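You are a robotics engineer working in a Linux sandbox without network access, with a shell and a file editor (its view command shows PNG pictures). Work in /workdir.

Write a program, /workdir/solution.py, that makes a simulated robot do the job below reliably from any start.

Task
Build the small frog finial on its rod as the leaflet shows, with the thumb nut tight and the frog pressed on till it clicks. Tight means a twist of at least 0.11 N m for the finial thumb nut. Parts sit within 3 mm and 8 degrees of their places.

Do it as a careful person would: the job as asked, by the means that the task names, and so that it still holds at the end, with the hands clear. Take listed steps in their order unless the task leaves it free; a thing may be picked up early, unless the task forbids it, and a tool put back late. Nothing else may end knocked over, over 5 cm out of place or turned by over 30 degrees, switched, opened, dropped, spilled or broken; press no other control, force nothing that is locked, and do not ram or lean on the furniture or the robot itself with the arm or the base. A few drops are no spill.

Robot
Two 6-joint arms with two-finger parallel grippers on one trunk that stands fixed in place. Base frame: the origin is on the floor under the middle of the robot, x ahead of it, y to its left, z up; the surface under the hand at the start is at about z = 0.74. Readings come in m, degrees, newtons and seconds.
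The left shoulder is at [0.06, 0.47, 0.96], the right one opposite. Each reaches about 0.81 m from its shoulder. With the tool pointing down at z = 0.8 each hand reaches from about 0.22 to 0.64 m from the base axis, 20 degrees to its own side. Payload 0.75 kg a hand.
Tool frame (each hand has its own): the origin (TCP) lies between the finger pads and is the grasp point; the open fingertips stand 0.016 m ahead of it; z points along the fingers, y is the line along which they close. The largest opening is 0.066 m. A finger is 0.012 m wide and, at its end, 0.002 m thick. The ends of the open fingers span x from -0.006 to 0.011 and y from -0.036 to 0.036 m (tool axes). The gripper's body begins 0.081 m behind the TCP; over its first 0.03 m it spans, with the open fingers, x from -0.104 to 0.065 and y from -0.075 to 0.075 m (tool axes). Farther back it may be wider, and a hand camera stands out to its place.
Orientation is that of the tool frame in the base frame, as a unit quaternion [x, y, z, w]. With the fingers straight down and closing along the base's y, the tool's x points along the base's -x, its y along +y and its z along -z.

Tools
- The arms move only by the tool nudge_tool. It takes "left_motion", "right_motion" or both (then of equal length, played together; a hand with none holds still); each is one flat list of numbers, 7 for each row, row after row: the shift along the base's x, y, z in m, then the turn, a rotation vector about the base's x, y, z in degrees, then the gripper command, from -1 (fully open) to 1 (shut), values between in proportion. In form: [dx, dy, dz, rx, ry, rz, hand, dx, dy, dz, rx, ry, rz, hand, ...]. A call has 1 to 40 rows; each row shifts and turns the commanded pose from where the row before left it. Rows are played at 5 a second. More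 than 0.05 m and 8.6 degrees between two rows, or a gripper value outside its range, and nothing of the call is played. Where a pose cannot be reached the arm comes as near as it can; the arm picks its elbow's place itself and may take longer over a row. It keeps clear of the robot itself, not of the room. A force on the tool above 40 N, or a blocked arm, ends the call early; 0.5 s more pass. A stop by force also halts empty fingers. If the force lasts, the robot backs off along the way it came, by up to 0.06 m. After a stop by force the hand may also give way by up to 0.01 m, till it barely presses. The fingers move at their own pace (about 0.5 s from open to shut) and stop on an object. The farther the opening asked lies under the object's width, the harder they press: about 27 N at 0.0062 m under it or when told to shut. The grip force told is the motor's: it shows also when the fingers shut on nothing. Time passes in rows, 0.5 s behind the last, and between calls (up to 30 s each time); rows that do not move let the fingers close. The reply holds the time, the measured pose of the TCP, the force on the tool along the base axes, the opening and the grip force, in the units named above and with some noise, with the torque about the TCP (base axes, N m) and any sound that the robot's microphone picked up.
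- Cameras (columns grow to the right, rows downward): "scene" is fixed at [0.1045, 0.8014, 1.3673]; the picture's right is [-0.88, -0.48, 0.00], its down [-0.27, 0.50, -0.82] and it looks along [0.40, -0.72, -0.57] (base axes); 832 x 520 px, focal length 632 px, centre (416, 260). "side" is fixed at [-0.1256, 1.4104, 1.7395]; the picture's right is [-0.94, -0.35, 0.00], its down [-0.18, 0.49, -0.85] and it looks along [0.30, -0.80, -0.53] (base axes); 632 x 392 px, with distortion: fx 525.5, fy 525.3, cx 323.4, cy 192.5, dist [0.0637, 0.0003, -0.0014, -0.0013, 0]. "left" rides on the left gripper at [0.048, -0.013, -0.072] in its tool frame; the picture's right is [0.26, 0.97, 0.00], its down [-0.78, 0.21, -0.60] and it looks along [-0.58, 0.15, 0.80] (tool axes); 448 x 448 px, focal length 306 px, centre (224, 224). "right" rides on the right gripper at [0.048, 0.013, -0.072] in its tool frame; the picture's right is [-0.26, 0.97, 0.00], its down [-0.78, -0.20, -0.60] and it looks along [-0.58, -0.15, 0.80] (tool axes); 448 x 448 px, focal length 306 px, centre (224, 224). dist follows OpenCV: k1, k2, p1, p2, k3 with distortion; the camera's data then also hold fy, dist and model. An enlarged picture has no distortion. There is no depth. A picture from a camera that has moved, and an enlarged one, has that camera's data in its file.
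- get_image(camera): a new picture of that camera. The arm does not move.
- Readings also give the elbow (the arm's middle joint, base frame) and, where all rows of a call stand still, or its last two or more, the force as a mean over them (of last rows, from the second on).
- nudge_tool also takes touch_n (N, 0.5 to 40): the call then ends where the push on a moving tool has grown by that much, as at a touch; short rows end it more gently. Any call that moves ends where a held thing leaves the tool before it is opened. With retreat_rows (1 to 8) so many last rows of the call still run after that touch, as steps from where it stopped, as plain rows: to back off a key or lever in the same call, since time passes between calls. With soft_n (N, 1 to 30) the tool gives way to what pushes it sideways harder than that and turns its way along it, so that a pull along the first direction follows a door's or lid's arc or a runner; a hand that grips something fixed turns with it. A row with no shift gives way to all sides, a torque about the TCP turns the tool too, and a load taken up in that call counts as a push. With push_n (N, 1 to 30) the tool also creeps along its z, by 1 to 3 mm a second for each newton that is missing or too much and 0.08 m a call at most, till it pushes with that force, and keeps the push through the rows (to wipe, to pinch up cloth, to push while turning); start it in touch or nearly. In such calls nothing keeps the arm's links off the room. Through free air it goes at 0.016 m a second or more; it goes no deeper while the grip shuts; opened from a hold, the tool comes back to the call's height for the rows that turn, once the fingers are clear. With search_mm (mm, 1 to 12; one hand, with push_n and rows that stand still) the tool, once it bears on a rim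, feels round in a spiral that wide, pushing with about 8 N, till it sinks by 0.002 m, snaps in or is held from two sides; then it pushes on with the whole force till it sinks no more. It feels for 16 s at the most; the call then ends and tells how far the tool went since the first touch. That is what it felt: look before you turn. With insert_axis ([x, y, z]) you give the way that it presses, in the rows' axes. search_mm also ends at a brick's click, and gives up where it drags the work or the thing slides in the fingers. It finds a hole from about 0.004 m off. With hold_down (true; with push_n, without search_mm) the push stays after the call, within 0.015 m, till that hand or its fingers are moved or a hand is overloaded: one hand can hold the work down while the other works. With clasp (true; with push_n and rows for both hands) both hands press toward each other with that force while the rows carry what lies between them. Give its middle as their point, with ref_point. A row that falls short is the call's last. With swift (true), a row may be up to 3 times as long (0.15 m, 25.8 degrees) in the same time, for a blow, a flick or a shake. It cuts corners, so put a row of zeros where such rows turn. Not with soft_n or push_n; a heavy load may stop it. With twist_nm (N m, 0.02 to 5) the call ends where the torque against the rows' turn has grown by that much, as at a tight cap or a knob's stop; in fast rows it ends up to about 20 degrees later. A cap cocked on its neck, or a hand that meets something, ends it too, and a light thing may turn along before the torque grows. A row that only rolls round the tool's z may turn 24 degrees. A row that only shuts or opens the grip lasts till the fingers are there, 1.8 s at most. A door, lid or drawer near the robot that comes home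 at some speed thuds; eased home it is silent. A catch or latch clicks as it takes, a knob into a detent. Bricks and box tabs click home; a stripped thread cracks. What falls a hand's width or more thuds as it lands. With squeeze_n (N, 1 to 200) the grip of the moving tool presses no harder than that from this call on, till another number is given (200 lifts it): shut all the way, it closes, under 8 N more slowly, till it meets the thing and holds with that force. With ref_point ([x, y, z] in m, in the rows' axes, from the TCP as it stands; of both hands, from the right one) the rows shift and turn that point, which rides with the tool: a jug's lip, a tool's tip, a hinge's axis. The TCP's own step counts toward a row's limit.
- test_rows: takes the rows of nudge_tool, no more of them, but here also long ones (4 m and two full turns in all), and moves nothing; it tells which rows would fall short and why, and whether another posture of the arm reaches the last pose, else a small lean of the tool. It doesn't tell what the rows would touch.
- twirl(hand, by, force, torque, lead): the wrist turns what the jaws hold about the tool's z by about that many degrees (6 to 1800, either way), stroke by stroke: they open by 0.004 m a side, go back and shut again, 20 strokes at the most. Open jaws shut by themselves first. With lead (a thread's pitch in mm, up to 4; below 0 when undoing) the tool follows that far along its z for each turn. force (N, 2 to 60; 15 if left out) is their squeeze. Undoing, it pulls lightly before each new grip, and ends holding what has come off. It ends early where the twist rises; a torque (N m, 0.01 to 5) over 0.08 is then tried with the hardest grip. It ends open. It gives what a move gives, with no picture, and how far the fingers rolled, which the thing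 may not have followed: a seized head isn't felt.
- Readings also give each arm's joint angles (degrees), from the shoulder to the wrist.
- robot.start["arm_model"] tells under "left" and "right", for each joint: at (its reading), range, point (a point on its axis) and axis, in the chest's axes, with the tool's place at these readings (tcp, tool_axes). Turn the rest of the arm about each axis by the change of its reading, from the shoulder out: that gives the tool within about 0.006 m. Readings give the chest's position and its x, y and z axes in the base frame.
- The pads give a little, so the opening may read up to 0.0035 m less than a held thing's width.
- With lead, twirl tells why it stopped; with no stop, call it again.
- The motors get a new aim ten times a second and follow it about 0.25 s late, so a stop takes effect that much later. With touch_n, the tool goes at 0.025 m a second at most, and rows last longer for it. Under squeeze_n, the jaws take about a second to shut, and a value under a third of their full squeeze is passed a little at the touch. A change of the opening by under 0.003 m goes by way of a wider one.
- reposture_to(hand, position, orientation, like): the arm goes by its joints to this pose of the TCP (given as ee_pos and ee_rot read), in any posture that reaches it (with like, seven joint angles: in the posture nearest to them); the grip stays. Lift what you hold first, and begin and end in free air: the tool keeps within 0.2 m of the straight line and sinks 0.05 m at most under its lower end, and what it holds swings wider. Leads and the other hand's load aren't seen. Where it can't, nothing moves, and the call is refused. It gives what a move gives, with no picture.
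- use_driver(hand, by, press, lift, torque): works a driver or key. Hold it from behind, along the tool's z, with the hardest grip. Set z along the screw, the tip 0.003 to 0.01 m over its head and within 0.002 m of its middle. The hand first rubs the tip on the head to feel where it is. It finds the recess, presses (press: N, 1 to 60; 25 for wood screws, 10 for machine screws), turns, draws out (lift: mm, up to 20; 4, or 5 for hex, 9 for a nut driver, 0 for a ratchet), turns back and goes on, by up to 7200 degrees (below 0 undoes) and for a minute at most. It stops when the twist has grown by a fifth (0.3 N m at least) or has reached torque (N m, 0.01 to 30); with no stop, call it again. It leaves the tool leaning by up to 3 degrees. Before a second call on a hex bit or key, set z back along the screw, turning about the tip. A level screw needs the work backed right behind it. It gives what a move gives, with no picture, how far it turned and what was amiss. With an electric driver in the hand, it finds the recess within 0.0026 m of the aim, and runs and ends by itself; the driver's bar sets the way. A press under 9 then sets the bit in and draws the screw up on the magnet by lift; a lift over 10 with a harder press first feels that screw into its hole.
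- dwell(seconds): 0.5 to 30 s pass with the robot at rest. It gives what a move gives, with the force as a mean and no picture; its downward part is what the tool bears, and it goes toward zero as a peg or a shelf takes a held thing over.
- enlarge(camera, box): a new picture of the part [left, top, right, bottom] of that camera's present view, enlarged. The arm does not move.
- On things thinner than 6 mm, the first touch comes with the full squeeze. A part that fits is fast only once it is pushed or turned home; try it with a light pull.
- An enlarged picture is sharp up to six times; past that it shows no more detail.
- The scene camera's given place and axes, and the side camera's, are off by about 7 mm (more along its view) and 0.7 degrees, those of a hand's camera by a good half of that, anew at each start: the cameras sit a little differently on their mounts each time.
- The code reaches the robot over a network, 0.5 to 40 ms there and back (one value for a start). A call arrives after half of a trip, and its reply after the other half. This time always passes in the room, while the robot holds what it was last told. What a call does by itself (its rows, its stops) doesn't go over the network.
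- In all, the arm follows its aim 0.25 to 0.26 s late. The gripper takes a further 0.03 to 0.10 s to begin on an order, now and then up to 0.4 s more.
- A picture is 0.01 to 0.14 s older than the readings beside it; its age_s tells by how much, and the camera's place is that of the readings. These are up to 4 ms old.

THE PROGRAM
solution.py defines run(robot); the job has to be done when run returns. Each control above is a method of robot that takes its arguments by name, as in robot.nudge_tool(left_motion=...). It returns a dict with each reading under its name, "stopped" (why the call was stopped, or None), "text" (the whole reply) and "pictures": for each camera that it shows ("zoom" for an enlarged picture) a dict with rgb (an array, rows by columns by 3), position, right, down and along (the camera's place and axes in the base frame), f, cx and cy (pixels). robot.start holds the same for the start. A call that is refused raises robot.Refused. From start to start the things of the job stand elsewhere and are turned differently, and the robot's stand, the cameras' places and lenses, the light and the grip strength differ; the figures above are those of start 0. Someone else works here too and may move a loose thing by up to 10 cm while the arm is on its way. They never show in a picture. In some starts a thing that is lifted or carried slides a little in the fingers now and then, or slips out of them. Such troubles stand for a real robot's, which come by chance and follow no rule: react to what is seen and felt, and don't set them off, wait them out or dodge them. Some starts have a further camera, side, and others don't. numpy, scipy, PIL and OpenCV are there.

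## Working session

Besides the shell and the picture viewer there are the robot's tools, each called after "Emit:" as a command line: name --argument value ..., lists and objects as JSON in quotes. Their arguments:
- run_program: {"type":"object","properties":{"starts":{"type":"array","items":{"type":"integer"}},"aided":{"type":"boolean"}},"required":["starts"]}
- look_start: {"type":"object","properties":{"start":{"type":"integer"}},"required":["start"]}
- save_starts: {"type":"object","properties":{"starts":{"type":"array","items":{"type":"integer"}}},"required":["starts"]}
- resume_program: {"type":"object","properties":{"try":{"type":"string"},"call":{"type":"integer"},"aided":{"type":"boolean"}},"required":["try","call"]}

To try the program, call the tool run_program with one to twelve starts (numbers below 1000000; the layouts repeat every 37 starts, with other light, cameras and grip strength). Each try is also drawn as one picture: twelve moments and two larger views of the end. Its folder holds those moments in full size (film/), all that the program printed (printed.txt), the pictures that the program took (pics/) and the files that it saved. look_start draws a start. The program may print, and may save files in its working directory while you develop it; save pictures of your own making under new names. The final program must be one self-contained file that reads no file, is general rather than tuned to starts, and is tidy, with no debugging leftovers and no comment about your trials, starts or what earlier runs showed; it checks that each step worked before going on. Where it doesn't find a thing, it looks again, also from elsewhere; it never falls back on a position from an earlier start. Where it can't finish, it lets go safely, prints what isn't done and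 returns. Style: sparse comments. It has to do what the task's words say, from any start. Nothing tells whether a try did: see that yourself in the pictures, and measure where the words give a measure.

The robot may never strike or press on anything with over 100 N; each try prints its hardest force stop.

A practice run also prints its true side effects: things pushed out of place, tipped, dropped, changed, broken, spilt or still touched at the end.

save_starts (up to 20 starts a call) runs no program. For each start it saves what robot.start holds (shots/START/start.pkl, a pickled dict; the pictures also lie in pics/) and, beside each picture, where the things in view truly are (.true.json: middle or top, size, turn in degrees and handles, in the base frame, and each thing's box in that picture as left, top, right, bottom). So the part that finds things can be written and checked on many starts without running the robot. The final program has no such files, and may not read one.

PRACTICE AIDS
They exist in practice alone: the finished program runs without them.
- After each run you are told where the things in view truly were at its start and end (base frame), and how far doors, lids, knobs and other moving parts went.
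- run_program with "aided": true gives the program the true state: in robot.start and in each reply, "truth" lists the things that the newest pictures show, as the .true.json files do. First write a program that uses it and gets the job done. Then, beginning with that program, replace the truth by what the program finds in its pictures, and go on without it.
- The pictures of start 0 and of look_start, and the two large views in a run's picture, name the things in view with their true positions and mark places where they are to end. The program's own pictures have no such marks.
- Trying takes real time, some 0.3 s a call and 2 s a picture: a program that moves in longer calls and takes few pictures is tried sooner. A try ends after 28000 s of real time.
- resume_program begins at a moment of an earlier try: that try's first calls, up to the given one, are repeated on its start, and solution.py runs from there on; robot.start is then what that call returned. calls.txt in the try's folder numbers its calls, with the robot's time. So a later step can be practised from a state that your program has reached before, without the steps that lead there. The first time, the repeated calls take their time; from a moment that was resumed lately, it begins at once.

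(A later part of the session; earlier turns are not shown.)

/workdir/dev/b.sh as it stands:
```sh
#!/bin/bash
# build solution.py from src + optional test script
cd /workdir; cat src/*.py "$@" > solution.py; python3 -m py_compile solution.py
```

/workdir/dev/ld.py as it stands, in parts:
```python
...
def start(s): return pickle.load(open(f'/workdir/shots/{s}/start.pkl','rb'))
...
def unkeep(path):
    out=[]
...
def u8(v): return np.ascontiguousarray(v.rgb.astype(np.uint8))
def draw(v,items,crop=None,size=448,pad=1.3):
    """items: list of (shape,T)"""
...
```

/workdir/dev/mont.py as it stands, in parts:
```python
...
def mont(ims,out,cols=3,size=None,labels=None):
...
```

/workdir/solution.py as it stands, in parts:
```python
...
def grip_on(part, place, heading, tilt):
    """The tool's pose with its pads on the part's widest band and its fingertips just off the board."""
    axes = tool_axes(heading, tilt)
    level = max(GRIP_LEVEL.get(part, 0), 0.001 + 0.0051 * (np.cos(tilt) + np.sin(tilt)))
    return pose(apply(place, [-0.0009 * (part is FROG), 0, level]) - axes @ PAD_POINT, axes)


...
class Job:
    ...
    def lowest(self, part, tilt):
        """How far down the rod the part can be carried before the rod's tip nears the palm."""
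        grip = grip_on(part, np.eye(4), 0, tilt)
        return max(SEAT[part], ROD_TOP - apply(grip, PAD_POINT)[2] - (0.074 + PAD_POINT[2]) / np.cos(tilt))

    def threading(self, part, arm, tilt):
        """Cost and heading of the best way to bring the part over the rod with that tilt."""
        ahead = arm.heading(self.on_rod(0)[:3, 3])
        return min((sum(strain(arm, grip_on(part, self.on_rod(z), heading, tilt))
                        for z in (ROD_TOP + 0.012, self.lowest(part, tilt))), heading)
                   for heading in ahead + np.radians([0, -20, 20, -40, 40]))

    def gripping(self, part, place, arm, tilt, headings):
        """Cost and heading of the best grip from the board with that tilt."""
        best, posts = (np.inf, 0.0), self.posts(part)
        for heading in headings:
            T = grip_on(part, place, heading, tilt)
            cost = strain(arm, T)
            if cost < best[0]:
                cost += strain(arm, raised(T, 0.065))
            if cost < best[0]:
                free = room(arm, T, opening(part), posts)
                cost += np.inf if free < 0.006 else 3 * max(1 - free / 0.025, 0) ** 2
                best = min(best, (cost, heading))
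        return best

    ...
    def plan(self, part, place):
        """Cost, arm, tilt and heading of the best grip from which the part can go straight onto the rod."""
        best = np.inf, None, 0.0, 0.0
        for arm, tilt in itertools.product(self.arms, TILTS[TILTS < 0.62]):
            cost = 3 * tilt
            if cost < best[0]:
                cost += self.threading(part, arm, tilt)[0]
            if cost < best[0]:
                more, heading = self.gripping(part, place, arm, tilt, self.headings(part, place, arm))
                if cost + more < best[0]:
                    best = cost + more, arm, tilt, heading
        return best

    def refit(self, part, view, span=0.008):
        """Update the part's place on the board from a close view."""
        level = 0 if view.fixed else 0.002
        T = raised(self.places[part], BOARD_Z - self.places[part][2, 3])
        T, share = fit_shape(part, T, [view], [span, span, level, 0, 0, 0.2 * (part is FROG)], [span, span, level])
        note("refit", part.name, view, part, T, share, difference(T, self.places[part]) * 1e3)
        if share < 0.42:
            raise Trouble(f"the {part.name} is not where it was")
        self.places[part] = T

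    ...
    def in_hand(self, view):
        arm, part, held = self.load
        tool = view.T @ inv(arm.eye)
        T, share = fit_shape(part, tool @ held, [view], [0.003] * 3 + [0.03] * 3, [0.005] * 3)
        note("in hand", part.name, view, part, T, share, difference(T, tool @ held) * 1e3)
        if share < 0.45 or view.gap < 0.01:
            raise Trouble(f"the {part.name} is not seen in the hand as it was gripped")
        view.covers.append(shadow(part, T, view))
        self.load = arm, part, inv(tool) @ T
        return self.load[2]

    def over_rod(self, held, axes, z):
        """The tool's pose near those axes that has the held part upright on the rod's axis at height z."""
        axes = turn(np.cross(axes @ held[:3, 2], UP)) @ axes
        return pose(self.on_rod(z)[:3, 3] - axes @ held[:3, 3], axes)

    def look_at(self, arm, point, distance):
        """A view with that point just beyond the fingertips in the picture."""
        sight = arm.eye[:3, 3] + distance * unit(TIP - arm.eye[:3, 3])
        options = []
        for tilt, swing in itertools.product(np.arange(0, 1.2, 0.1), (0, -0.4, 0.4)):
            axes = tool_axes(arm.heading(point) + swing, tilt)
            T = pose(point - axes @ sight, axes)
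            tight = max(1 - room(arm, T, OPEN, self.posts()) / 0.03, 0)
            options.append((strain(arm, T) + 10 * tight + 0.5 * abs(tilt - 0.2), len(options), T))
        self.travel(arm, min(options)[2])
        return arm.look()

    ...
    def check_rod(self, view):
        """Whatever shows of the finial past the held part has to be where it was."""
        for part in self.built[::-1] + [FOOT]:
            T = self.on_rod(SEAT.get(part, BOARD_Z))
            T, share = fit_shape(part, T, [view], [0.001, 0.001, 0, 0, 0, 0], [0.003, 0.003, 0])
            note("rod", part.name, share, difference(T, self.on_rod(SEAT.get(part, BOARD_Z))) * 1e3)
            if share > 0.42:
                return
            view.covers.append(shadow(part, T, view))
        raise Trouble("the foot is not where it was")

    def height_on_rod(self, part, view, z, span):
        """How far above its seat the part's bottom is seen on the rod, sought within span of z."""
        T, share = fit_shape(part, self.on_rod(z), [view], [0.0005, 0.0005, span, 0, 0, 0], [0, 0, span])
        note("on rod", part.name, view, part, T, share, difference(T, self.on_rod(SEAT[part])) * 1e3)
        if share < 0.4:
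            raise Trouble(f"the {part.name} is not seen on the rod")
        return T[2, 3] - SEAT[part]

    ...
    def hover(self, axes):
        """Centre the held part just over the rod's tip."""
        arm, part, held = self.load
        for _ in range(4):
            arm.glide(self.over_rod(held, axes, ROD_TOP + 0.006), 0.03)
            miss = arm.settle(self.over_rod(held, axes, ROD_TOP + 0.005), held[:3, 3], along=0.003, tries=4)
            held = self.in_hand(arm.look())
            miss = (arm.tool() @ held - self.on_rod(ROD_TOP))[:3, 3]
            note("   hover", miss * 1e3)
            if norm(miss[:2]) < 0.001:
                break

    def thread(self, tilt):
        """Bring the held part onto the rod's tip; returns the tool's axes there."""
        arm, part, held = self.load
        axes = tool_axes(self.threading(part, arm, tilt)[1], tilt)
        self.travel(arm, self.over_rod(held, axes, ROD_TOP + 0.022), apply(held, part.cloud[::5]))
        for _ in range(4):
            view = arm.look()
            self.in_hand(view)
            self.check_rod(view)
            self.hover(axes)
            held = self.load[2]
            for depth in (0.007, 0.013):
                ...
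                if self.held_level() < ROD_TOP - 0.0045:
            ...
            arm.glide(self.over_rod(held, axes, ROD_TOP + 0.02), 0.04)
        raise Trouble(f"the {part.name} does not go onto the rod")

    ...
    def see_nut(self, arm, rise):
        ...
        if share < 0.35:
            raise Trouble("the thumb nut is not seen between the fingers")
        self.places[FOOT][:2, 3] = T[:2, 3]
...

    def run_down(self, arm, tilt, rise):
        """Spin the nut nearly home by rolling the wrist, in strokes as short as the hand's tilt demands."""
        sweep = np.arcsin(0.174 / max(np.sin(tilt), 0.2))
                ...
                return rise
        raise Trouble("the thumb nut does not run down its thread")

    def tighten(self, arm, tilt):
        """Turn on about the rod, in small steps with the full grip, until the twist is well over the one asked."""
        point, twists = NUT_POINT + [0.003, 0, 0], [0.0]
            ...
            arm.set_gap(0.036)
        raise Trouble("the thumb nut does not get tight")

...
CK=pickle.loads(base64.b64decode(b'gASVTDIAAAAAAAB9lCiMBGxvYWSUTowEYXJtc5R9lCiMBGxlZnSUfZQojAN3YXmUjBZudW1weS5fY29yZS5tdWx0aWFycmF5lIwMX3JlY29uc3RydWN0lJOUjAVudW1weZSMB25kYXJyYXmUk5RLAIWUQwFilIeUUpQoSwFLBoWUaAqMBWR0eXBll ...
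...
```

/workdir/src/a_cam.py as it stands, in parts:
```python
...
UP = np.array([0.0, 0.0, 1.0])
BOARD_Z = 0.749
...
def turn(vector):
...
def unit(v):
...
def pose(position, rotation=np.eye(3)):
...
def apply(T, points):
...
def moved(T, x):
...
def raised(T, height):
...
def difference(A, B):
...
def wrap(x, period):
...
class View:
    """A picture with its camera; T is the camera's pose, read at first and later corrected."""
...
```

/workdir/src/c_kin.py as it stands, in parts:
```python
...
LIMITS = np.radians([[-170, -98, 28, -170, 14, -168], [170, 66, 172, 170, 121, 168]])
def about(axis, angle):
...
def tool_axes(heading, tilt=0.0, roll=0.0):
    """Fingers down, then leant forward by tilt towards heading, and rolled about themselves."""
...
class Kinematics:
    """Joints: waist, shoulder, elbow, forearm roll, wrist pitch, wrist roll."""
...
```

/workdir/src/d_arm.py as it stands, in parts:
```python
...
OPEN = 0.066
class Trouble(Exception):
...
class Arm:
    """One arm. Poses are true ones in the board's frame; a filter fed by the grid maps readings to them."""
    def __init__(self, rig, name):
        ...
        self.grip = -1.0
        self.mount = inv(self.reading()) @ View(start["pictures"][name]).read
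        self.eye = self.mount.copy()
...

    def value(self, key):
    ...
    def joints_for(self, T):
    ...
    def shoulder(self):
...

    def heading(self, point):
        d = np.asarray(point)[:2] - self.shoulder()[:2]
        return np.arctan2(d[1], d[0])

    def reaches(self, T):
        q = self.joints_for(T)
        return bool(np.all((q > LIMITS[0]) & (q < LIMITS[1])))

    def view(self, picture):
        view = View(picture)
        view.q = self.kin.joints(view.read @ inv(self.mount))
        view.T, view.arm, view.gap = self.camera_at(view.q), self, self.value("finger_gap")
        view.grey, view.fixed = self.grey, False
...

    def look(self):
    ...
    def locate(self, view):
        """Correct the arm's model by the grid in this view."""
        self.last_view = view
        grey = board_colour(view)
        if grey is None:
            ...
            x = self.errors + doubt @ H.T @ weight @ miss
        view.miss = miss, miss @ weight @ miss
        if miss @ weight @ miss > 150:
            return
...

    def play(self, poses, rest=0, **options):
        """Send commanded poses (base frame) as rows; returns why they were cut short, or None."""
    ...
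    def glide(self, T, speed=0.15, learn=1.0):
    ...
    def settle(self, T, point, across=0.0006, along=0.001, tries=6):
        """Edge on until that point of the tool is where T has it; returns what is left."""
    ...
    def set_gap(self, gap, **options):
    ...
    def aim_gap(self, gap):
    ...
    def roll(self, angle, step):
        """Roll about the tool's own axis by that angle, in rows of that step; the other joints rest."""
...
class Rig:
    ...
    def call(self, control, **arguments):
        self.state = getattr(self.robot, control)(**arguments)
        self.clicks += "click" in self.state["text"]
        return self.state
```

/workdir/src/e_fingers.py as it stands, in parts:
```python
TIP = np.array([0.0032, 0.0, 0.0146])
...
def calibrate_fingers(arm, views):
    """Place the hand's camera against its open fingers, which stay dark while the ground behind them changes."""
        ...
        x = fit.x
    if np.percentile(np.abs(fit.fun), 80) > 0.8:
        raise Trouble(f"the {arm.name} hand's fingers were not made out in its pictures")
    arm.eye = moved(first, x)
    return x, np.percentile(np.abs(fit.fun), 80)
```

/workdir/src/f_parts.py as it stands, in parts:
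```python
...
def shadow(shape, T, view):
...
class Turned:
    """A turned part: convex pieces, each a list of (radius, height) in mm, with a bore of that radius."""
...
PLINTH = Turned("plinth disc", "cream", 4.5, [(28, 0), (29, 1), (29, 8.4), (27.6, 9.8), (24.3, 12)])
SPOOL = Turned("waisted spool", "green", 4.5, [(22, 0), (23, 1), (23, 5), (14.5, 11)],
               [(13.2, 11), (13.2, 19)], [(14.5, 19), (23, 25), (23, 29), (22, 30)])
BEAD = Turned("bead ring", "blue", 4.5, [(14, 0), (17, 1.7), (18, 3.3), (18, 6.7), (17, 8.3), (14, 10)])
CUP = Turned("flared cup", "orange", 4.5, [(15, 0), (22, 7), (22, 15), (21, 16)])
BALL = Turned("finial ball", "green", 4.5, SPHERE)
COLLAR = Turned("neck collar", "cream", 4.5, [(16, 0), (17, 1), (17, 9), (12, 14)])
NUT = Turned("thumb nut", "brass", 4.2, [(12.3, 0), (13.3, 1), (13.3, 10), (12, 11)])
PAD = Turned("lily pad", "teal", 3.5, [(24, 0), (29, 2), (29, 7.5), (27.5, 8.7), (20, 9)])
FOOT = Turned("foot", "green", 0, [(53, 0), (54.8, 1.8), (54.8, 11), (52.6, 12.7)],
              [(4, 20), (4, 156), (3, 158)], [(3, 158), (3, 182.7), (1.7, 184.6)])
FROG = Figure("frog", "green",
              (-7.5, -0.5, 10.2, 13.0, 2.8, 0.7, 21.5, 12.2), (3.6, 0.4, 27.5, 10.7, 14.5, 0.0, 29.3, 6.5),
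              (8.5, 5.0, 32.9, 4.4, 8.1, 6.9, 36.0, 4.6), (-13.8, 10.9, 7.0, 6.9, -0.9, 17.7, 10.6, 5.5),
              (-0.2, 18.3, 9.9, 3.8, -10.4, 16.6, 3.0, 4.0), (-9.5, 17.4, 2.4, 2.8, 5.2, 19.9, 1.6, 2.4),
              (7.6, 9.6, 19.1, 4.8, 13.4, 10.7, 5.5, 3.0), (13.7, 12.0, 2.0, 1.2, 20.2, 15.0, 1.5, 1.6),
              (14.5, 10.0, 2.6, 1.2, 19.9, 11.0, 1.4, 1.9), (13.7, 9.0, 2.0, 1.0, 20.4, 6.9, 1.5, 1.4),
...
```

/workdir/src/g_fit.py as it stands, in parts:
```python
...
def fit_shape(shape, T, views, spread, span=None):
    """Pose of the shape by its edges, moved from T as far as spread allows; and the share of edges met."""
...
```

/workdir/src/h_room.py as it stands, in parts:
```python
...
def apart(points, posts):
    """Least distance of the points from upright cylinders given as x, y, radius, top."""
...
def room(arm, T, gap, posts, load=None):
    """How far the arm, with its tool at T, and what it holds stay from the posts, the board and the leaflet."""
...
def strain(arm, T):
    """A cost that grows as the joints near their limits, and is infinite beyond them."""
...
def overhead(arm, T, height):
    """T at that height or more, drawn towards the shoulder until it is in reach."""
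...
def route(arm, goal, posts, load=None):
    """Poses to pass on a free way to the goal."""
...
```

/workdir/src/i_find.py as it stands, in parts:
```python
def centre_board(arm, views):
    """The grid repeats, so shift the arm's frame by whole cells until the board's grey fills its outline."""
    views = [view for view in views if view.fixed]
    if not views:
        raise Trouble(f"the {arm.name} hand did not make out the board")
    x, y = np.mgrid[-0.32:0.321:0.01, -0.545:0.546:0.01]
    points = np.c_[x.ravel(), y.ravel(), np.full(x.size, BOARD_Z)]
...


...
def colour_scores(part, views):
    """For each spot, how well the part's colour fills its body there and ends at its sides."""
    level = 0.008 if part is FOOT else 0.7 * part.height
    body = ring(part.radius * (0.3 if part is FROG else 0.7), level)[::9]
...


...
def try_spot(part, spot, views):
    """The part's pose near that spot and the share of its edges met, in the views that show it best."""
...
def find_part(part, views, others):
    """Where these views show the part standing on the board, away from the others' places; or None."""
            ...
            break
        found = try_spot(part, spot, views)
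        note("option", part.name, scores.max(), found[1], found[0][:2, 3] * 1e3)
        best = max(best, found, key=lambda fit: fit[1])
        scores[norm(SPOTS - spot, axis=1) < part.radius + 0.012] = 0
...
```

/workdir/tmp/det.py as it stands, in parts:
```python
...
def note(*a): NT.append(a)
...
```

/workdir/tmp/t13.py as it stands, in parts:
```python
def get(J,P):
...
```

```bash
cd /workdir && cp -r src tmp/src_ctx4 && python3 - <<'P'
import re
def sub(f,a,b,n=1):
    s=open(f).read(); assert s.count(a)>=1,(f,a); open(f,'w').write(s.replace(a,b) if n==0 else s.replace(a,b,n))
sub('src/d_arm.py','        self.last_view = view\n','')
sub('src/d_arm.py','        view.miss = miss, miss @ weight @ miss\n','')
sub('src/d_arm.py','''        self.state = getattr(self.robot, control)(**arguments)
        self.clicks += "click" in self.state["text"]
''','''        try:
            self.state = getattr(self.robot, control)(**arguments)
        except self.robot.Refused as refusal:
            raise Trouble(f"{control} was refused: {refusal}")
        self.clicks += "click" in self.state["text"] or "snap" in self.state["text"]
''')
sub('src/d_arm.py','''    def reaches(self, T):
        q = self.joints_for(T)
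        return bool(np.all((q > LIMITS[0]) & (q < LIMITS[1])))

''','')
sub('src/c_kin.py','''
    def heading(self, point):
        return np.arctan2(point[1] - self.shoulder[1], point[0] - self.shoulder[0])
''','')
sub('src/e_fingers.py','    return x, np.percentile(np.abs(fit.fun), 80)\n','')
sub('src/i_find.py','        note("option", part.name, scores.max(), found[1], found[0][:2, 3] * 1e3)\n','')
sub('src/i_find.py','''        found = try_spot(part, spot, views)
        best = max(best, found, key=lambda fit: fit[1])
''','''        best = max(best, try_spot(part, spot, views), key=lambda fit: fit[1])
''')
sub('src/i_find.py','level = 0.008 if part is FOOT else 0.7 * part.height','level = 0.7 * part.height')
sub('src/f_parts.py','''FOOT = Turned("foot", "green", 0, [(53, 0), (54.8, 1.8), (54.8, 11), (52.6, 12.7)],
              [(4, 20), (4, 156), (3, 158)], [(3, 158), (3, 182.7), (1.7, 184.6)])
''','''DISC = [(53, 0), (54.8, 1.8), (54.8, 11), (52.6, 12.7)]
BASE = Turned("foot", "green", 0, DISC)
FOOT = Turned("foot", "green", 0, DISC, [(4, 20), (4, 156), (3, 158)], [(3, 158), (3, 182.7), (1.7, 184.6)])
''')
P
cat > src/j_job.py <<'E'


ORDER = [PLINTH, SPOOL, BEAD, CUP, BALL, COLLAR, NUT, PAD, FROG]
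SEAT = dict(zip(ORDER, BOARD_Z + 0.02 + np.cumsum([0] + [part.height for part in ORDER[:-1]])))
ROD_TOP = BOARD_Z + FOOT.height
LEAD = 0.00125 / (2 * np.pi)
TIGHT = 0.22  # twice the twist asked, since the reading holds the joints' friction too
GRIP_LEVEL = {SPOOL: 0.027, CUP: 0.011, BALL: 0.025, FROG: 0.0106}
PAD_POINT = np.array([0.003, 0.0, 0.0095])
NUT_POINT = np.array([0.0, 0.0, 0.012])
TILTS = np.radians(np.arange(0, 46, 2.5))
# Places to look from with the left hand (x, y, heading, tilt); the right hand's are their mirror images.
STATIONS = [[(-0.16, 0.1, 0.0, 0.0), (-0.16, 0.33, 0.0, 0.0), (-0.05, 0.2, 1.2, 0.0),
             (-0.02, 0.26, 0.3, -0.2), (-0.04, 0.1, -0.4, 0.0), (-0.08, 0.26, -1.3, 0.3)],
            [(-0.12, 0.0, -0.9, 0.1), (-0.12, 0.2, 0.0, 0.3), (-0.14, 0.3, 1.0, 0.0),
             (0.04, 0.36, 0.0, 0.2), (0.05, 0.2, -0.5, 0.3), (0.02, 0.05, -0.8, 0.3)]]


def grip_on(part, place, heading, tilt):
    """The tool's pose with its pads on the part's widest band and its fingertips just off the board."""
    axes = tool_axes(heading, tilt)
    level = max(GRIP_LEVEL.get(part, 0), 0.001 + 0.0051 * (np.cos(tilt) + np.sin(tilt)))
    return pose(apply(place, [-0.0009 * (part is FROG), 0, level]) - axes @ PAD_POINT, axes)


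def yaw_of(T):
    return np.arctan2(T[1, 0], T[0, 0])


def opening(part):
    return min(2 * part.radius + 0.016, OPEN)


def cheapest(options):
    return min(options, key=lambda option: option[0])


class Job:
    """Keeps the places of the things on the board, the parts on the rod, and the load: arm, part, pose in the tool."""

    def __init__(self, robot):
        self.rig = Rig(robot)
        self.arms = list(self.rig.arms.values())
        self.places, self.built, self.to_do = {}, [], list(ORDER)
        self.load, self.picked_from, self.left_at = None, None, np.eye(4)

    def on_rod(self, z, yaw=0.0):
        return pose([*self.places[FOOT][:2, 3], z], about(2, yaw))

    def posts(self, *but):
        if FOOT not in self.places:
            return np.array([(0, 0, 1, ROD_TOP)])
        axis = self.places[FOOT][:2, 3]
        posts = [(*axis, FOOT.radius, SEAT[PLINTH]), (*axis, 0.004, ROD_TOP)]
        posts += [(*axis, part.radius, SEAT[part] + part.height) for part in self.built]
        return np.array(posts + [(*T[:2, 3], part.radius, T[2, 3] + part.height)
                                 for part, T in self.places.items() if part is not FOOT and part not in but])

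    def go(self, arm, goal):
        carried = apply(self.load[2], self.load[1].cloud[::5]) if self.holds(arm) else None
        for T in route(arm, goal, self.posts(), carried):
            stop = arm.glide(T)
            if stop:
                raise Trouble(f"the {arm.name} arm was stopped on its way ({stop})")

    def holds(self, arm):
        return self.load is not None and self.load[0] is arm

    def park(self, arm):
        point = arm.shoulder() + [0.27, -0.03 * arm.side, 0.1]
        if norm(arm.tool()[:3, 3] - point) > 0.04:
            self.go(arm, pose(point, tool_axes(arm.heading(point))))

    def travel(self, arm, goal):
        for other in self.arms:
            if other is not arm:
                self.park(other)
        self.go(arm, goal)

    def survey(self, arm, stations):
        views = []
        for x, y, heading, tilt in stations:
            self.travel(arm, overhead(arm, pose([x, y * arm.side, 1.01], tool_axes(heading * arm.side, tilt)), 0))
            views.append(arm.look())
        return views

    def get_bearings(self, arm):
        """Tie the arm to the board and its camera to its fingers; returns the views taken."""
        views = []
        for stations in STATIONS:
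            for half in (stations[:3], stations[3:]):
                views += self.survey(arm, half)
                centre_board(arm, views)
            if arm.fixes >= 4 and calibrate_fingers(arm, views):
                return views
        raise Trouble(f"the {arm.name} hand does not make out the board and its own fingers")

    def take_stock(self, views, parts):
        """Update the places of the foot and of those parts, as far as the views show them."""
        found = {}
        for part in [FOOT] + parts:
            place = find_part(BASE if part is FOOT else part, views, found)
            if place is not None:
                found[part] = self.places[part] = place
            if part is FOOT and FOOT in self.places:
                for view in views:
                    view.covers = self.stack_shadows(view)

    def stack_shadows(self, view):
        return [shadow(part, self.on_rod(SEAT[part]), view) for part in self.built]

    def look_at(self, arm, point, distance):
        """A view with that point just beyond the fingertips in the picture."""
        sight = arm.eye[:3, 3] + distance * unit(TIP - arm.eye[:3, 3])
        options = []
        for tilt, swing in itertools.product(np.arange(0, 1.2, 0.1), (0, -0.4, 0.4)):
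            axes = tool_axes(arm.heading(point) + swing, tilt)
            T = pose(point - axes @ sight, axes)
            tight = max(1 - room(arm, T, OPEN, self.posts()) / 0.03, 0)
            options.append((strain(arm, T) + 10 * tight + 0.5 * abs(tilt - 0.2), T))
        self.travel(arm, cheapest(options)[1])
        return arm.look()

    def refit(self, part, view, span=0.008):
        """Update the part's place on the board from a close view."""
        level = 0 if view.fixed else 0.002
        T = raised(self.places[part], BOARD_Z - self.places[part][2, 3])
        T, share = fit_shape(part, T, [view], [span, span, level, 0, 0, 0.2 * (part is FROG)], [span, span, level])
        if share < 0.42:
            raise Trouble(f"the {part.name} is not seen where it was")
        self.places[part] = T

    def free_arms(self):
        """The arms that hold nothing, the one whose hand is nearest to the rod first."""
        return sorted((arm for arm in self.arms if not self.holds(arm)),
                      key=lambda arm: norm((arm.tool() - self.on_rod(ROD_TOP))[:3, 3]))

    def see_foot(self, arm):
        view = self.look_at(arm, self.on_rod(BOARD_Z + 0.06)[:3, 3], 0.28)
        view.covers = self.stack_shadows(view)
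        self.refit(FOOT, view)
        view.covers = []
        return view

    def lowest(self, part, tilt):
        """How far down the rod the part can be carried before the rod's tip nears the palm."""
        grip = grip_on(part, np.eye(4), 0, tilt)
        return max(SEAT[part], ROD_TOP - apply(grip, PAD_POINT)[2] - (0.074 + PAD_POINT[2]) / np.cos(tilt))

    def threading(self, part, arm, tilt):
        """Cost and heading of the best way to bring the part over the rod with that tilt."""
        ahead = arm.heading(self.on_rod(0)[:3, 3])
        return min((sum(strain(arm, grip_on(part, self.on_rod(z), heading, tilt))
                        for z in (ROD_TOP + 0.012, self.lowest(part, tilt))), heading)
                   for heading in ahead + np.radians([0, -20, 20, -40, 40]))

    def gripping(self, part, place, arm, tilt, headings):
        """Cost and heading of the best grip from the board with that tilt."""
        best, posts = (np.inf, 0.0), self.posts(part)
        for heading in headings:
            T = grip_on(part, place, heading, tilt)
            cost = strain(arm, T)
            if cost < best[0]:
                cost += strain(arm, raised(T, 0.065))
            if cost < best[0]:
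                free = room(arm, T, opening(part), posts)
                cost += np.inf if free < 0.006 else 3 * max(1 - free / 0.025, 0) ** 2
                best = min(best, (cost, heading))
        return best

    def headings(self, place, arm, across_knees):
        if across_knees:
            return yaw_of(place) + np.array([0, np.pi])
        return arm.heading(place[:3, 3]) + np.radians(np.arange(-165, 166, 15))

    def rod_costs(self, part):
        """The arms and tilts with which the part can go onto the rod, the cheapest first."""
        options = [(3 * tilt + self.threading(part, arm, tilt)[0], arm, tilt)
                   for arm, tilt in itertools.product(self.arms, TILTS[TILTS < 0.62])]
        options = sorted((option for option in options if option[0] < np.inf), key=lambda option: option[0])
        if not options:
            raise Trouble("the rod is out of reach")
        return options

    def plan(self, part, place, rod_costs):
        """Cost, arm, tilt and heading of the best grip from which the part can go straight onto the rod."""
        best = np.inf, None, 0.0, 0.0
        for cost, arm, tilt in rod_costs:
            if cost < best[0]:
                more, heading = self.gripping(part, place, arm, tilt, self.headings(place, arm, part is FROG))
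                best = cheapest([best, (cost + more, arm, tilt, heading)])
        return best

    def plan_relay(self, part, rod_costs):
        """Cost of the grip that it leads to, grip, and new place for moving the part to a handier spot."""
        here, posts, grips = self.places[part], self.posts(part), []
        for arm, tilt, across_knees in itertools.product(self.arms, TILTS, {False, part is FROG}):
            cost, heading = self.gripping(part, here, arm, tilt, self.headings(here, arm, across_knees))
            grips.append((cost + 3 * tilt - 1.5 * across_knees, arm, tilt, heading))
        cost, arm, tilt, heading = cheapest(grips)
        if cost == np.inf:
            raise Trouble(f"the {part.name} is out of reach")
        spots = []
        for x, y, swing in itertools.product(np.arange(-0.135, 0.14, 0.045), np.arange(-0.3, 0.31, 0.05), (0, -0.6, 0.6)):
            if apart(np.array([[x, y, BOARD_Z]]), posts) > part.radius + 0.02:
                ahead = arm.heading([x, y]) + swing
                place = pose([x, y, BOARD_Z], about(2, yaw_of(here) + ahead - heading))
                cost = self.gripping(part, place, arm, tilt, [ahead])[0]
                spots.append((cost + 5 * abs(norm(place[:2, 3] - rod_costs[0][1].shoulder()[:2]) - 0.42), cost, place))
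        spots = sorted(spots, key=lambda spot: spot[0])[:24]
        _, place = cheapest([(np.inf, None)] + [(0.5 * cost + min(self.plan(part, place, rod_costs)[0], 20 + rank), place)
                                                for rank, cost, place in spots])
        if place is None:
            raise Trouble(f"no spot is free for the {part.name}")
        return self.plan(part, place, rod_costs)[0], (arm, tilt, heading), place

    def pick(self, part, arm, tilt, heading):
        first = yaw_of(self.places[part])

        def grip():
            return grip_on(part, self.places[part], heading + wrap(yaw_of(self.places[part]) - first, 2 * np.pi), tilt)

        self.travel(arm, raised(grip(), 0.065))
        self.refit(part, arm.look())
        arm.aim_gap(opening(part))
        above = part.height + 0.006 - (apply(grip(), TIP)[2] - BOARD_Z)
        arm.glide(raised(grip(), above), 0.06)
        self.refit(part, arm.look(), 0.004)
        arm.settle(raised(grip(), above), PAD_POINT, across=0.0012, along=0.004, tries=3)
        arm.glide(raised(grip(), 0.004), 0.03)
        if arm.settle(grip(), PAD_POINT, across=0.0015, along=0.0012, tries=3)[2] > 0.005:
            raise Trouble(f"the fingers do not get down beside the {part.name}")
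        lifted = raised(grip(), 0.065)
        arm.set_gap(0, squeeze_n=200)
        held = inv(arm.tool()) @ self.places[part]
        held[1, 3] = 0
        self.load, self.picked_from = (arm, part, held), self.places.pop(part)
        arm.glide(lifted, 0.08)
        if arm.value("finger_gap") < 0.01:
            raise Trouble(f"the {part.name} is not in the hand")

    def put_down(self, place):
        arm, part, held = self.load
        T = place @ inv(held)
        self.travel(arm, raised(T, 0.065))
        arm.look()
        arm.glide(raised(T, 0.008), 0.05)
        arm.settle(raised(T, 0.004), held[:3, 3], across=0.003, along=0.0015, tries=2)
        arm.glide(raised(T, -0.001), 0.02, 0)
        self.let_go(BOARD_Z + part.height + 0.025)
        self.places[part] = place

    def let_go(self, height):
        arm, part, held = self.load
        self.load, self.left_at = None, arm.tool() @ held
        arm.set_gap(opening(part))
        arm.glide(raised(arm.tool(), max(height - apply(arm.tool(), TIP)[2], 0.01)), 0.08)
        arm.aim_gap(OPEN)

    def fetch(self, part):
        """Take the part in a grip that suits the rod, by way of a handier spot if need be; returns the tilt."""
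        rod_costs = self.rod_costs(part)
        for _ in range(4):
            cost, arm, tilt, heading = self.plan(part, self.places[part], rod_costs)
            if cost > rod_costs[0][0] + 3:
                after, grip, place = self.plan_relay(part, rod_costs)
                if cost == np.inf or after < cost - 1.5:
                    self.pick(part, *grip)
                    self.put_down(place)
                    continue
            self.pick(part, arm, tilt, heading)
            self.in_hand(arm.look())
            return tilt
        raise Trouble(f"no good grip was found on the {part.name}")

    def in_hand(self, view):
        """Update the held part's pose in the tool."""
        arm, part, held = self.load
        tool = view.T @ inv(arm.eye)
        T, share = fit_shape(part, tool @ held, [view], [0.003] * 3 + [0.03] * 3, [0.005] * 3)
        if share < (0.3 if part is FROG else 0.45) or view.gap < 0.01:
            raise Trouble(f"the {part.name} is not seen in the hand as it was gripped")
        view.covers.append(shadow(part, T, view))
        self.load = arm, part, inv(tool) @ T

    def held_at(self):
        return self.load[0].tool() @ self.load[2]

    def over_rod(self, axes, z):
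        """The tool's pose near those axes that has the held part upright on the rod's axis at height z."""
        held = self.load[2]
        axes = turn(np.cross(axes @ held[:3, 2], UP)) @ axes
        return pose(self.on_rod(z)[:3, 3] - axes @ held[:3, 3], axes)

    def check_rod(self, view):
        """Whatever shows of the finial past the held part has to be where it was."""
        for part in self.built[::-1] + [FOOT]:
            T = self.on_rod(SEAT.get(part, BOARD_Z))
            T, share = fit_shape(part, T, [view], [0.001, 0.001, 0, 0, 0, 0], [0.003, 0.003, 0])
            if share > 0.42:
                return
            view.covers.append(shadow(part, T, view))
        raise Trouble("the foot is not seen where it was")

    def hover(self, axes):
        """Centre the held part just over the rod's tip."""
        arm = self.load[0]
        for _ in range(4):
            arm.glide(self.over_rod(axes, ROD_TOP + 0.006), 0.03)
            arm.settle(self.over_rod(axes, ROD_TOP + 0.005), self.load[2][:3, 3], along=0.003, tries=4)
            self.in_hand(arm.look())
            if norm((self.held_at() - self.on_rod(ROD_TOP))[:2, 3]) < 0.001:
                break

    def thread(self, tilt):
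        """Bring the held part onto the rod's tip; returns the tool's axes there."""
        arm, part, _ = self.load
        axes = tool_axes(self.threading(part, arm, tilt)[1], tilt)
        self.travel(arm, self.over_rod(axes, ROD_TOP + 0.022))
        for _ in range(4):
            view = arm.look()
            self.in_hand(view)
            self.check_rod(view)
            self.hover(axes)
            for depth in (0.007, 0.013):
                arm.glide(self.over_rod(axes, ROD_TOP - depth), 0.02, 0)
                if self.held_at()[2, 3] < ROD_TOP - 0.0045:
                    return axes
            arm.glide(self.over_rod(axes, ROD_TOP + 0.02), 0.04)
        raise Trouble(f"the {part.name} does not go onto the rod")

    def slide_down(self, axes, tilt):
        arm, part, _ = self.load
        end = SEAT[NUT] + 0.007 if part is NUT else self.lowest(part, tilt) + 0.001
        for z in [z for z in ROD_TOP - np.array([0.022, 0.04, 0.065]) if z > end + 0.004] + [end]:
            arm.glide(self.over_rod(axes, z), 0.03, 0)

    def press(self, axes):
        """Aim the held frog ever deeper, which the soft joints turn into a growing push, until it has clicked."""
        for depth in np.arange(0.015, 0.06, 0.004):
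            self.load[0].glide(self.over_rod(axes, ROD_TOP - depth), 0.02, 0)
            if self.rig.clicks:
                return self.load[0].glide(self.over_rod(axes, SEAT[FROG] - 0.002), 0.03, 0)
        raise Trouble("the frog does not click")

    def put_on(self, part):
        tilt = self.fetch(part)
        self.rig.clicks = 0
        axes = self.thread(tilt)
        if part is FROG:
            self.press(axes)
        else:
            self.slide_down(axes, tilt)
        self.let_go(max(ROD_TOP, SEAT[part] + part.height) + 0.015)

    def rise_on_rod(self, part):
        """How far above its seat the part is seen on the rod."""
        for arm in self.free_arms():
            view = self.see_foot(arm)
            T = self.on_rod(SEAT[part] + 0.006 * (part is NUT), yaw_of(self.left_at))
            T, share = fit_shape(part, T, [view], [0.0005, 0.0005, 0.008, 0, 0, 0.1 * (part is FROG)], [0, 0, 0.008])
            if share > 0.4:
                return T[2, 3] - SEAT[part]
        raise Trouble(f"the {part.name} is not seen on the rod")

    def nut_grip(self, arm, tilt, rise, roll=0.0, swing=0.0, point=NUT_POINT):
        middle = self.on_rod(SEAT[NUT] + rise + 0.0056 + 0.0035 * np.sin(tilt))[:3, 3]
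        axes = tool_axes(arm.heading(middle) + swing, tilt, roll)
        return pose(middle - axes @ point, axes)

    def see_nut(self, arm, rise):
        arm.play([], 2)
        T = self.on_rod(SEAT[NUT] + rise)
        T, share = fit_shape(NUT, T, [arm.look()], [0.001, 0.001, 0.0005, 0, 0, 0], [0.004, 0.004, 0.001])
        if share < 0.35:
            raise Trouble("the thumb nut is not seen between the fingers")
        self.places[FOOT][:2, 3] = T[:2, 3]
        return T[2, 3] - SEAT[NUT]

    def run_down(self, arm, tilt, rise):
        """Spin the nut nearly home by rolling the wrist, in strokes as short as the hand's tilt demands."""
        sweep = np.arcsin(0.174 / max(np.sin(tilt), 0.2))
        self.travel(arm, raised(self.nut_grip(arm, tilt, rise, -sweep), 0.035))
        arm.set_gap(0.036)
        arm.glide(raised(self.nut_grip(arm, tilt, rise, -sweep), 0.01), 0.04)
        for stroke in range(int(35 / sweep)):
            if stroke % int(1.2 / sweep) == 0:
                rise = self.see_nut(arm, rise)
            if rise - 2 * sweep * LEAD < 0.0006:
                return
            arm.settle(self.nut_grip(arm, tilt, rise, -sweep), NUT_POINT, across=0.001, along=0.0016, tries=5)
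            arm.set_gap(0, squeeze_n=12)
            arm.roll(2 * sweep, 0.35)
            twist = arm.twist()
            arm.set_gap(0.036)
            arm.roll(-2 * sweep, 0.4)
            rise -= 2 * sweep * LEAD
            if twist > 0.11 and rise < 0.002:
                return
        raise Trouble("the thumb nut does not run down its thread")

    def tighten(self, arm, tilt):
        """Turn on about the rod, in small steps with the full grip, until the twist is well over the one asked."""
        point, twists = NUT_POINT + [0.003, 0, 0], [0.0] * 6
        for _ in range(30):
            arm.glide(self.nut_grip(arm, tilt, 0.0005, 0, 0.27, point), 0.03)
            self.see_nut(arm, 0.0005)
            arm.settle(self.nut_grip(arm, tilt, 0, 0, 0.27, point), point, across=0.0008, along=0.0013)
            arm.set_gap(0, squeeze_n=200)
            gripped = apply(arm.tool(), point)
            for _ in range(6):
                arm.swing(-0.09, point)
                twists.append(arm.twist() / np.cos(tilt))
                if np.mean(twists[-2:]) > TIGHT or np.mean(twists[-6:]) > 0.75 * TIGHT:
                    return arm.set_gap(0.036)
                if norm((apply(arm.tool(), point) - gripped)[:2]) > 0.003:
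                    break
            arm.set_gap(0.036)
        raise Trouble("the thumb nut does not get tight")

    def screw(self, rise):
        _, arm, tilt = cheapest((3 * tilt + strain(arm, self.nut_grip(arm, tilt, rise)), arm, tilt)
                                for arm, tilt in itertools.product(self.arms, TILTS))
        self.run_down(arm, tilt, rise)
        self.tighten(arm, tilt)
        arm.glide(raised(arm.tool(), 0.045), 0.06)
        arm.aim_gap(OPEN)

    def seat(self, part):
        self.built = ORDER[:ORDER.index(part) + 1]
        if part is NUT:
            self.screw(self.rise_on_rod(NUT))
        rise = self.rise_on_rod(part)
        if rise > 0.0025:
            raise Trouble(f"the {part.name} stands {rise * 1000:.0f} mm above its seat")

    def withdraw(self, arm):
        """Lift the hand clear of everything; it keeps only a load that it still has."""
        arm.play([], 3)
        if self.holds(arm) and arm.value("finger_gap") < 0.01:
            self.load = None
        if not self.holds(arm):
            arm.set_gap(arm.value("finger_gap") + 0.012)
        if arm.tool()[2, 3] < 0.98:
            arm.glide(overhead(arm, arm.tool(), arm.tool()[2, 3] + 0.05), 0.05)
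            self.go(arm, overhead(arm, arm.tool(), 1.0))
        if not self.holds(arm):
            arm.aim_gap(OPEN)

    def recover(self, part, stations):
        """Get clear, look the board over anew, and set down what is still held."""
        for arm in self.arms:
            self.withdraw(arm)
        self.built = ORDER[:ORDER.index(part)]
        self.places.pop(part, None)
        views = [view for arm in self.free_arms() for view in self.survey(arm, stations)]
        self.take_stock(views, self.to_do[1:] if self.load else self.to_do)
        if self.load:
            self.put_down(self.picked_from)
        if part in self.places:
            self.see_foot(self.free_arms()[0])

    def mount(self, part):
        for attempt in range(7):
            try:
                if attempt:
                    self.recover(part, STATIONS[(attempt - 1) % 2])
                if part in self.places:
                    self.put_on(part)
                return self.seat(part)
            except Trouble as trouble:
                print(f"Attempt {attempt + 1} with the {part.name}: {trouble}.")
        raise Trouble(f"the {part.name} could not be fitted")

    def set_out(self):
        for arm in self.arms:
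            arm.locate(arm.view(self.rig.robot.start["pictures"][arm.name]))
        views = [view for arm in self.arms for view in self.get_bearings(arm)]
        self.take_stock(views, ORDER)
        for stations in STATIONS[::-1]:
            if len(self.places) <= len(ORDER):
                self.take_stock([view for arm in self.arms for view in self.survey(arm, stations)], ORDER)
        missing = [part.name for part in [FOOT] + ORDER if part not in self.places]
        if missing:
            raise Trouble("not found: " + ", ".join(missing))
        self.see_foot(min(self.arms, key=lambda arm: norm(arm.shoulder() - self.on_rod(ROD_TOP)[:3, 3])))

    def build(self):
        self.set_out()
        while self.to_do:
            self.mount(self.to_do[0])
            self.to_do.pop(0)

    def leave(self):
        for arm in self.arms:
            self.withdraw(arm)
        if self.load:
            self.put_down(self.picked_from)
        for arm in self.arms:
            self.park(arm)


def run(robot):
    job = Job(robot)
    for stage in (job.build, job.leave):
        try:
            stage()
        except Trouble as trouble:
            print(f"Gave up: {trouble}.")
    if job.to_do:
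        print("Not done: " + ", ".join(part.name for part in job.to_do) + ".")
    else:
        print("The finial is built, with the thumb nut tight and the frog clicked on.")
E
python3 - <<'P'
def sub(f,a,b):
    s=open(f).read(); assert s.count(a)==1,(f,a); open(f,'w').write(s.replace(a,b))
sub('/workdir/src/e_fingers.py','''    if np.percentile(np.abs(fit.fun), 80) > 0.8:
        raise Trouble(f"the {arm.name} hand's fingers were not made out in its pictures")
    arm.eye = moved(first, x)
''','''    if np.percentile(np.abs(fit.fun), 80) > 0.8:
        return False
    arm.eye = moved(first, x)
    return True
''')
sub('/workdir/src/i_find.py','''    if not views:
        raise Trouble(f"the {arm.name} hand did not make out the board")
''','''    if not views:
        return
''')
P
dev/b.sh && cat dev/ld.py tmp/det.py
```

```text
import glob, json, pickle, sys, numpy as np
from PIL import Image
sys.path.insert(0,'/workdir/dev')
from mont import mont
for _f in sorted(glob.glob('/workdir/src/*.py')): exec(compile(open(_f).read(),_f,'exec'))
np.set_printoptions(suppress=True,linewidth=170,precision=2)
def loadpic(p):
    d=json.load(open(p[:-4]+'.json')); d['rgb']=np.array(Image.open(p).convert('RGB')); return d
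def start(s): return pickle.load(open(f'/workdir/shots/{s}/start.pkl','rb'))
def truth(s):
    th={}
    for f in glob.glob(f'/workdir/shots/{s}/pics/*.true.json'):
        for t in json.load(open(f))['things']: th[t['name']]=t
    return th
class Dummy: pass
def unkeep(path):
    out=[]
    for d in pickle.load(open(path,'rb')):
        v=View(dict(rgb=d['rgb'],f=d['f'],cx=d['c'][0],cy=d['c'][1],position=d['T'][:3,3],right=d['T'][:3,0],down=d['T'][:3,1],along=d['T'][:3,2]))
        for k in d:
            if k not in('rgb','f','c','T','arm'): setattr(v,k,d[k])
        v.arm=Dummy(); v.arm.name=d['arm']; v.arm.eye=d['eye']; v.arm.mount=d['mount']; v.arm.side=SIDE[d['arm']]; out.append(v)
    return out
def u8(v): return np.ascontiguousarray(v.rgb.astype(np.uint8))
def draw(v,items,crop=None,size=448,pad=1.3):
    """items: list of (shape,T)"""
    uvs=[v.project(apply(T,contour(s,T,v)[0])) for s,T in items]
    allp=np.vstack(uvs+[v.project([items[0][1][:3,3]])])
    if crop is None:
        c=(allp.min(0)+allp.max(0))/2; h=max(np.ptp(allp,axis=0).max()/2*pad,12)
    else: c,h=crop
    k=size/(2*h); M=np.array([[k,0,(-(c[0]-h)+.5)*k-.5],[0,k,(-(c[1]-h)+.5)*k-.5]])
    im=cv2.warpAffine(u8(v),M,(size,size),flags=cv2.INTER_CUBIC)
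    for uv,col in zip(uvs,[(255,0,0),(0,255,255),(255,0,255),(255,255,0)]*5):
        for p in (uv-(c-h))*k-.5: cv2.circle(im,tuple(int(round(x*16)) for x in p),16,col,-1,cv2.LINE_AA,4)
    return im
exec(open('dev/ld.py').read())
import time
NT=[]
def note(*a): NT.append(a)
PN={p.name:p for p in ORDER+[FOOT]}
for r in sys.argv[1:]:
    K=[v for v in unkeep(f'runs/{r}/keep.pkl') if v.tag=='survey']; pl=pickle.load(open(f'runs/{r}/places.pkl','rb'))
    NT.clear(); t=time.time(); F={}
    for P in [FOOT]+ORDER:
        T=find_part(P,K,F)
        if T is not None: F[P]=T
    t=time.time()-t
    out=[]
    for n,P in PN.items():
        T=pl[n]; good=[a for a in NT if a[1]==n and norm(a[4]-T[:2,3]*1e3)<8]; bad=[a for a in NT if a[1]==n and norm(a[4]-T[:2,3]*1e3)>=8]
        e=norm(F[P][:2,3]-T[:2,3])*1e3 if P in F else -1
        out.append(f"{n.split()[-1][:4]} {'!!' if not 0<=e<8 else ''}{max([a[3] for a in good]+[0]):.2f}/{max([a[3] for a in bad]+[0]):.2f}({max([a[2] for a in good]+[0]):.1f})"+(f" y{np.degrees(wrap(yaw_of(F[P])-yaw_of(T),2*np.pi)):.0f}" if P is FROG and P in F else ''))
    print(r,f'{t:.0f}s',sum(v.fixed for v in K),' '.join(out),flush=True)
```

```bash
cd /workdir && cat > dev/dbg.py <<'E'


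import pickle, sys, time, base64, traceback
np.set_printoptions(suppress=True,linewidth=200,precision=1)
KEEP=[]; OUT=[]; RIG=[None]; NCALL=[0]; JOB=[None]
def log(*a): OUT.append(f"{NCALL[0]:4d} {RIG[0].state['time'] if RIG[0] else 0:7.1f} "+' '.join(str(round(float(x),3)) if isinstance(x,(float,np.floating)) else str(x) for x in a))
def keep(v):
    if not hasattr(v,'idx'):
        v.idx=len(KEEP); KEEP.append(dict(jpg=cv2.imencode('.jpg',v.rgb.astype(np.uint8),[1,96])[1],f=v.f,c=v.c,gap=v.gap,arm=v.arm.name,mount=v.arm.mount,fits=[],call=NCALL[0],v=v))
    return v.idx
def dump():
    for k in KEEP:
        v=k.pop('v',None)
        if v is not None: k.update(T=v.T,fixed=v.fixed,grey=v.grey,eye=v.arm.eye,covers=v.covers)
    pickle.dump(KEEP,open('keep.pkl','wb')); open('log.txt','w').write('\n'.join(OUT)+'\n')
def slim():
    for k in KEEP[:-30]:
        v=k.pop('v',None)
        if v is not None: k.update(T=v.T,fixed=v.fixed,grey=v.grey,eye=v.arm.eye,covers=v.covers)
_call=Rig.call
def call2(self,control,**k):
    RIG[0]=self; NCALL[0]+=1; r=_call(self,control,**k)
    extra=[l for l in r['text'].split('\n') if l.strip() and not l.startswith(('left_','right_','chest','time','left joints','right joints'))]
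    if control!='get_image' and (extra or r['stopped']): log('   REPLY',control,r['stopped'],extra)
    return r
Rig.call=call2
_look=Arm.look
def look2(self):
    v=_look(self); keep(v); slim()
    if not v.fixed: log('   nofix',v.idx)
    return v
Arm.look=look2
_fit=fit_shape
def fit_shape(shape,T,views,spread,span=None):
    R,share=_fit(shape,T,views,spread,span); who=sys._getframe(1).f_code.co_name
    if who not in('try_spot','<listcomp>','<genexpr>'):
        i=keep(views[0]); KEEP[i]['fits'].append((shape.name,R)); d=difference(R,T)
        log('   fit',who,shape.name,f'[{i}]',round(share,2),d[:3]*1e3,np.degrees(d[3:]),'gap',round(views[0].gap*1e3,1))
    return R,share
_try=try_spot
def try_spot(part,spot,views):
    r=_try(part,spot,views); log('   option',part.name,round(r[1],2),r[0][:2,3]*1e3,round(np.degrees(yaw_of(r[0])))); return r
def show(x):
    if isinstance(x,(Turned,Figure,Arm)): return x.name
    if isinstance(x,np.ndarray): return str(x[:3,3]*1e3) if x.shape==(4,4) else '' if x.ndim>1 else str(x)
    if isinstance(x,(float,np.floating)): return str(round(float(x),4))
    if isinstance(x,tuple): return '('+' '.join(map(show,x))+')'
    return '' if isinstance(x,(list,View)) else str(x)
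def traced(name,ck=False):
    f=getattr(Job,name)
    def g(self,*a):
        JOB[0]=self
        if ck: ckpt(self,name+'_'+'_'.join(show(x).split()[-1] for x in a[:1] if not isinstance(x,Arm)))
        log(name,*map(show,a))
        try: r=f(self,*a)
        except Trouble as e: log('TROUBLE in',name,e); raise
        if r is not None and show(r): log('  ->',name,show(r))
        return r
    setattr(Job,name,g)
for n in 'pick put_down plan_relay thread press slide_down let_go rise_on_rod run_down tighten recover withdraw take_stock leave hover'.split(): traced(n)
traced('mount',True)
_twist=Arm.twist
def twist2(self):
    t=_twist(self); log('   twist',t,'F',np.array(self.value('wrist_force')),'gap',self.value('finger_gap')*1e3); return t
Arm.twist=twist2
_glide=Arm.glide
def glide2(self,T,speed=0.15,learn=1.0):
    r=_glide(self,T,speed,learn)
    if not learn: log('   push miss',(self.tool()-T)[:3,3]*1e3,'F',np.array(self.value('wrist_force')))
    return r
Arm.glide=glide2
PN={p.name:p for p in ORDER+[FOOT]}
def ckpt(J,name):
    A={n:{k:v for k,v in a.__dict__.items() if k not in('rig','kin')}|{'sh':a.kin.shoulder} for n,a in J.rig.arms.items()}
    d=dict(arms=A,places={p.name:T for p,T in J.places.items()},built=[p.name for p in J.built],to_do=[p.name for p in J.to_do],n=NCALL[0],state={k:v for k,v in J.rig.state.items() if k!='pictures'},left_at=J.left_at)
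    pickle.dump(d,open(name+'.pkl','wb'))
def restore(robot,d):
    J=Job.__new__(Job); J.rig=rig=Rig.__new__(Rig); rig.robot=robot; rig.state=d['state']|dict(robot.start); rig.arms={}; rig.clicks=0; J.load=J.picked_from=None; J.left_at=d['left_at']; NCALL[0]=d['n']; RIG[0]=rig
    for n,x in d['arms'].items():
        a=Arm.__new__(Arm); a.__dict__.update(x); a.rig=rig; a.kin=Kinematics(x['sh']); rig.arms[n]=a
    J.arms=list(rig.arms.values()); J.places={PN[k]:T for k,T in d['places'].items()}; J.built=[PN[k] for k in d['built']]; J.to_do=[PN[k] for k in d['to_do']]
    return J
_run=run
def run(robot):
    t=time.time()
    try:
        if 'CK' in globals():
            global Job
            J=restore(robot,CK); J.set_out=lambda:None; J0=Job
            class Job(J0):
                def __new__(c,*a): return J
        _run(robot)
    except Exception: traceback.print_exc(file=sys.stdout)
    finally:
        dump(); print('calls',NCALL[0],'time',RIG[0].state['time'],'cpu',round(time.process_time()),'real',round(time.time()-t))
E
cat > dev/r.sh <<'E'
#!/bin/bash
# build a resume test: r.sh ckpt.pkl [extra]
cd /workdir; python3 - "$1" <<'P' > tmp/ck.py
import sys,base64,pickle
b=open(sys.argv[1],'rb').read(); print('CK=pickle.loads(base64.b64decode(%r))'%base64.b64encode(b)); print('resume at call',pickle.loads(b)['n'],file=sys.stderr)
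P
dev/b.sh dev/dbg.py tmp/ck.py "${@:2}"
E
python3 - <<'P'
s=open('dev/ld.py').read()
s=s.replace("        v=View(dict(rgb=d['rgb']","        if 'jpg' in d: d['rgb']=cv2.imdecode(d['jpg'],1)\n        v=View(dict(rgb=d['rgb']")
open('dev/ld.py','w').write(s)
P
cat > dev/kv.py <<'E'
exec(open('dev/ld.py').read())
# usage: kv.py run idx...   (c suffix = crop, r = raw)
D=pickle.load(open(glob.glob(f'runs/{sys.argv[1]}*/keep.pkl')[0],'rb')); PN={p.name:p for p in ORDER+[FOOT]}; ims=[]
for a in sys.argv[2:]:
    pickle.dump([D[int(a.rstrip('cr'))]],open('tmp/one.pkl','wb')); v=unkeep('tmp/one.pkl')[0]; v.covers=[]
    if v.fits and 'r' not in a: ims.append(draw(v,[(PN[n],T) for n,T in v.fits[::-1]],None if a.endswith('c') else (np.array([224,224]),224)))
    else: ims.append(u8(v))
mont(ims,'tmp/a.png',min(4,len(ims)),400,labels=sys.argv[2:])
E
cat > tmp/det.py <<'E'
exec(open('dev/ld.py').read())
import time
NT=[]
_t=try_spot
def try_spot(p,s,v):
    r=_t(p,s,v); NT.append((p.name,r[1],r[0][:2,3])); return r
for r in sorted(glob.glob('runs/013_*')):
    K=[v for v in unkeep(f'{r}/keep.pkl') if v.tag=='survey']; pl=pickle.load(open(f'{r}/places.pkl','rb'))
    NT.clear(); T=find_part(BASE,K,{})
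    print(r,[(round(a[1],2),round(norm(a[2]-pl['foot'][:2,3])*1e3,1)) for a in NT])
E
python3 tmp/det.py; dev/b.sh dev/dbg.py; df -h /workdir | tail -1
```

```text
runs/013_start0 [(0.86, np.float64(0.3))]
runs/013_start1 [(0.85, np.float64(2.7))]
runs/013_start10 [(0.88, np.float64(0.6))]
runs/013_start11 [(0.88, np.float64(1.6))]
runs/013_start2 [(0.78, np.float64(2.3))]
runs/013_start3 [(0.87, np.float64(0.8))]
runs/013_start4 [(0.82, np.float64(0.6))]
runs/013_start5 [(0.77, np.float64(0.9))]
runs/013_start6 [(0.78, np.float64(5.6))]
runs/013_start7 [(0.87, np.float64(1.0))]
runs/013_start8 [(0.87, np.float64(1.5))]
runs/013_start9 [(0.84, np.float64(0.4))]
/dev/vda        252G  2.6G   79G   4% /
```

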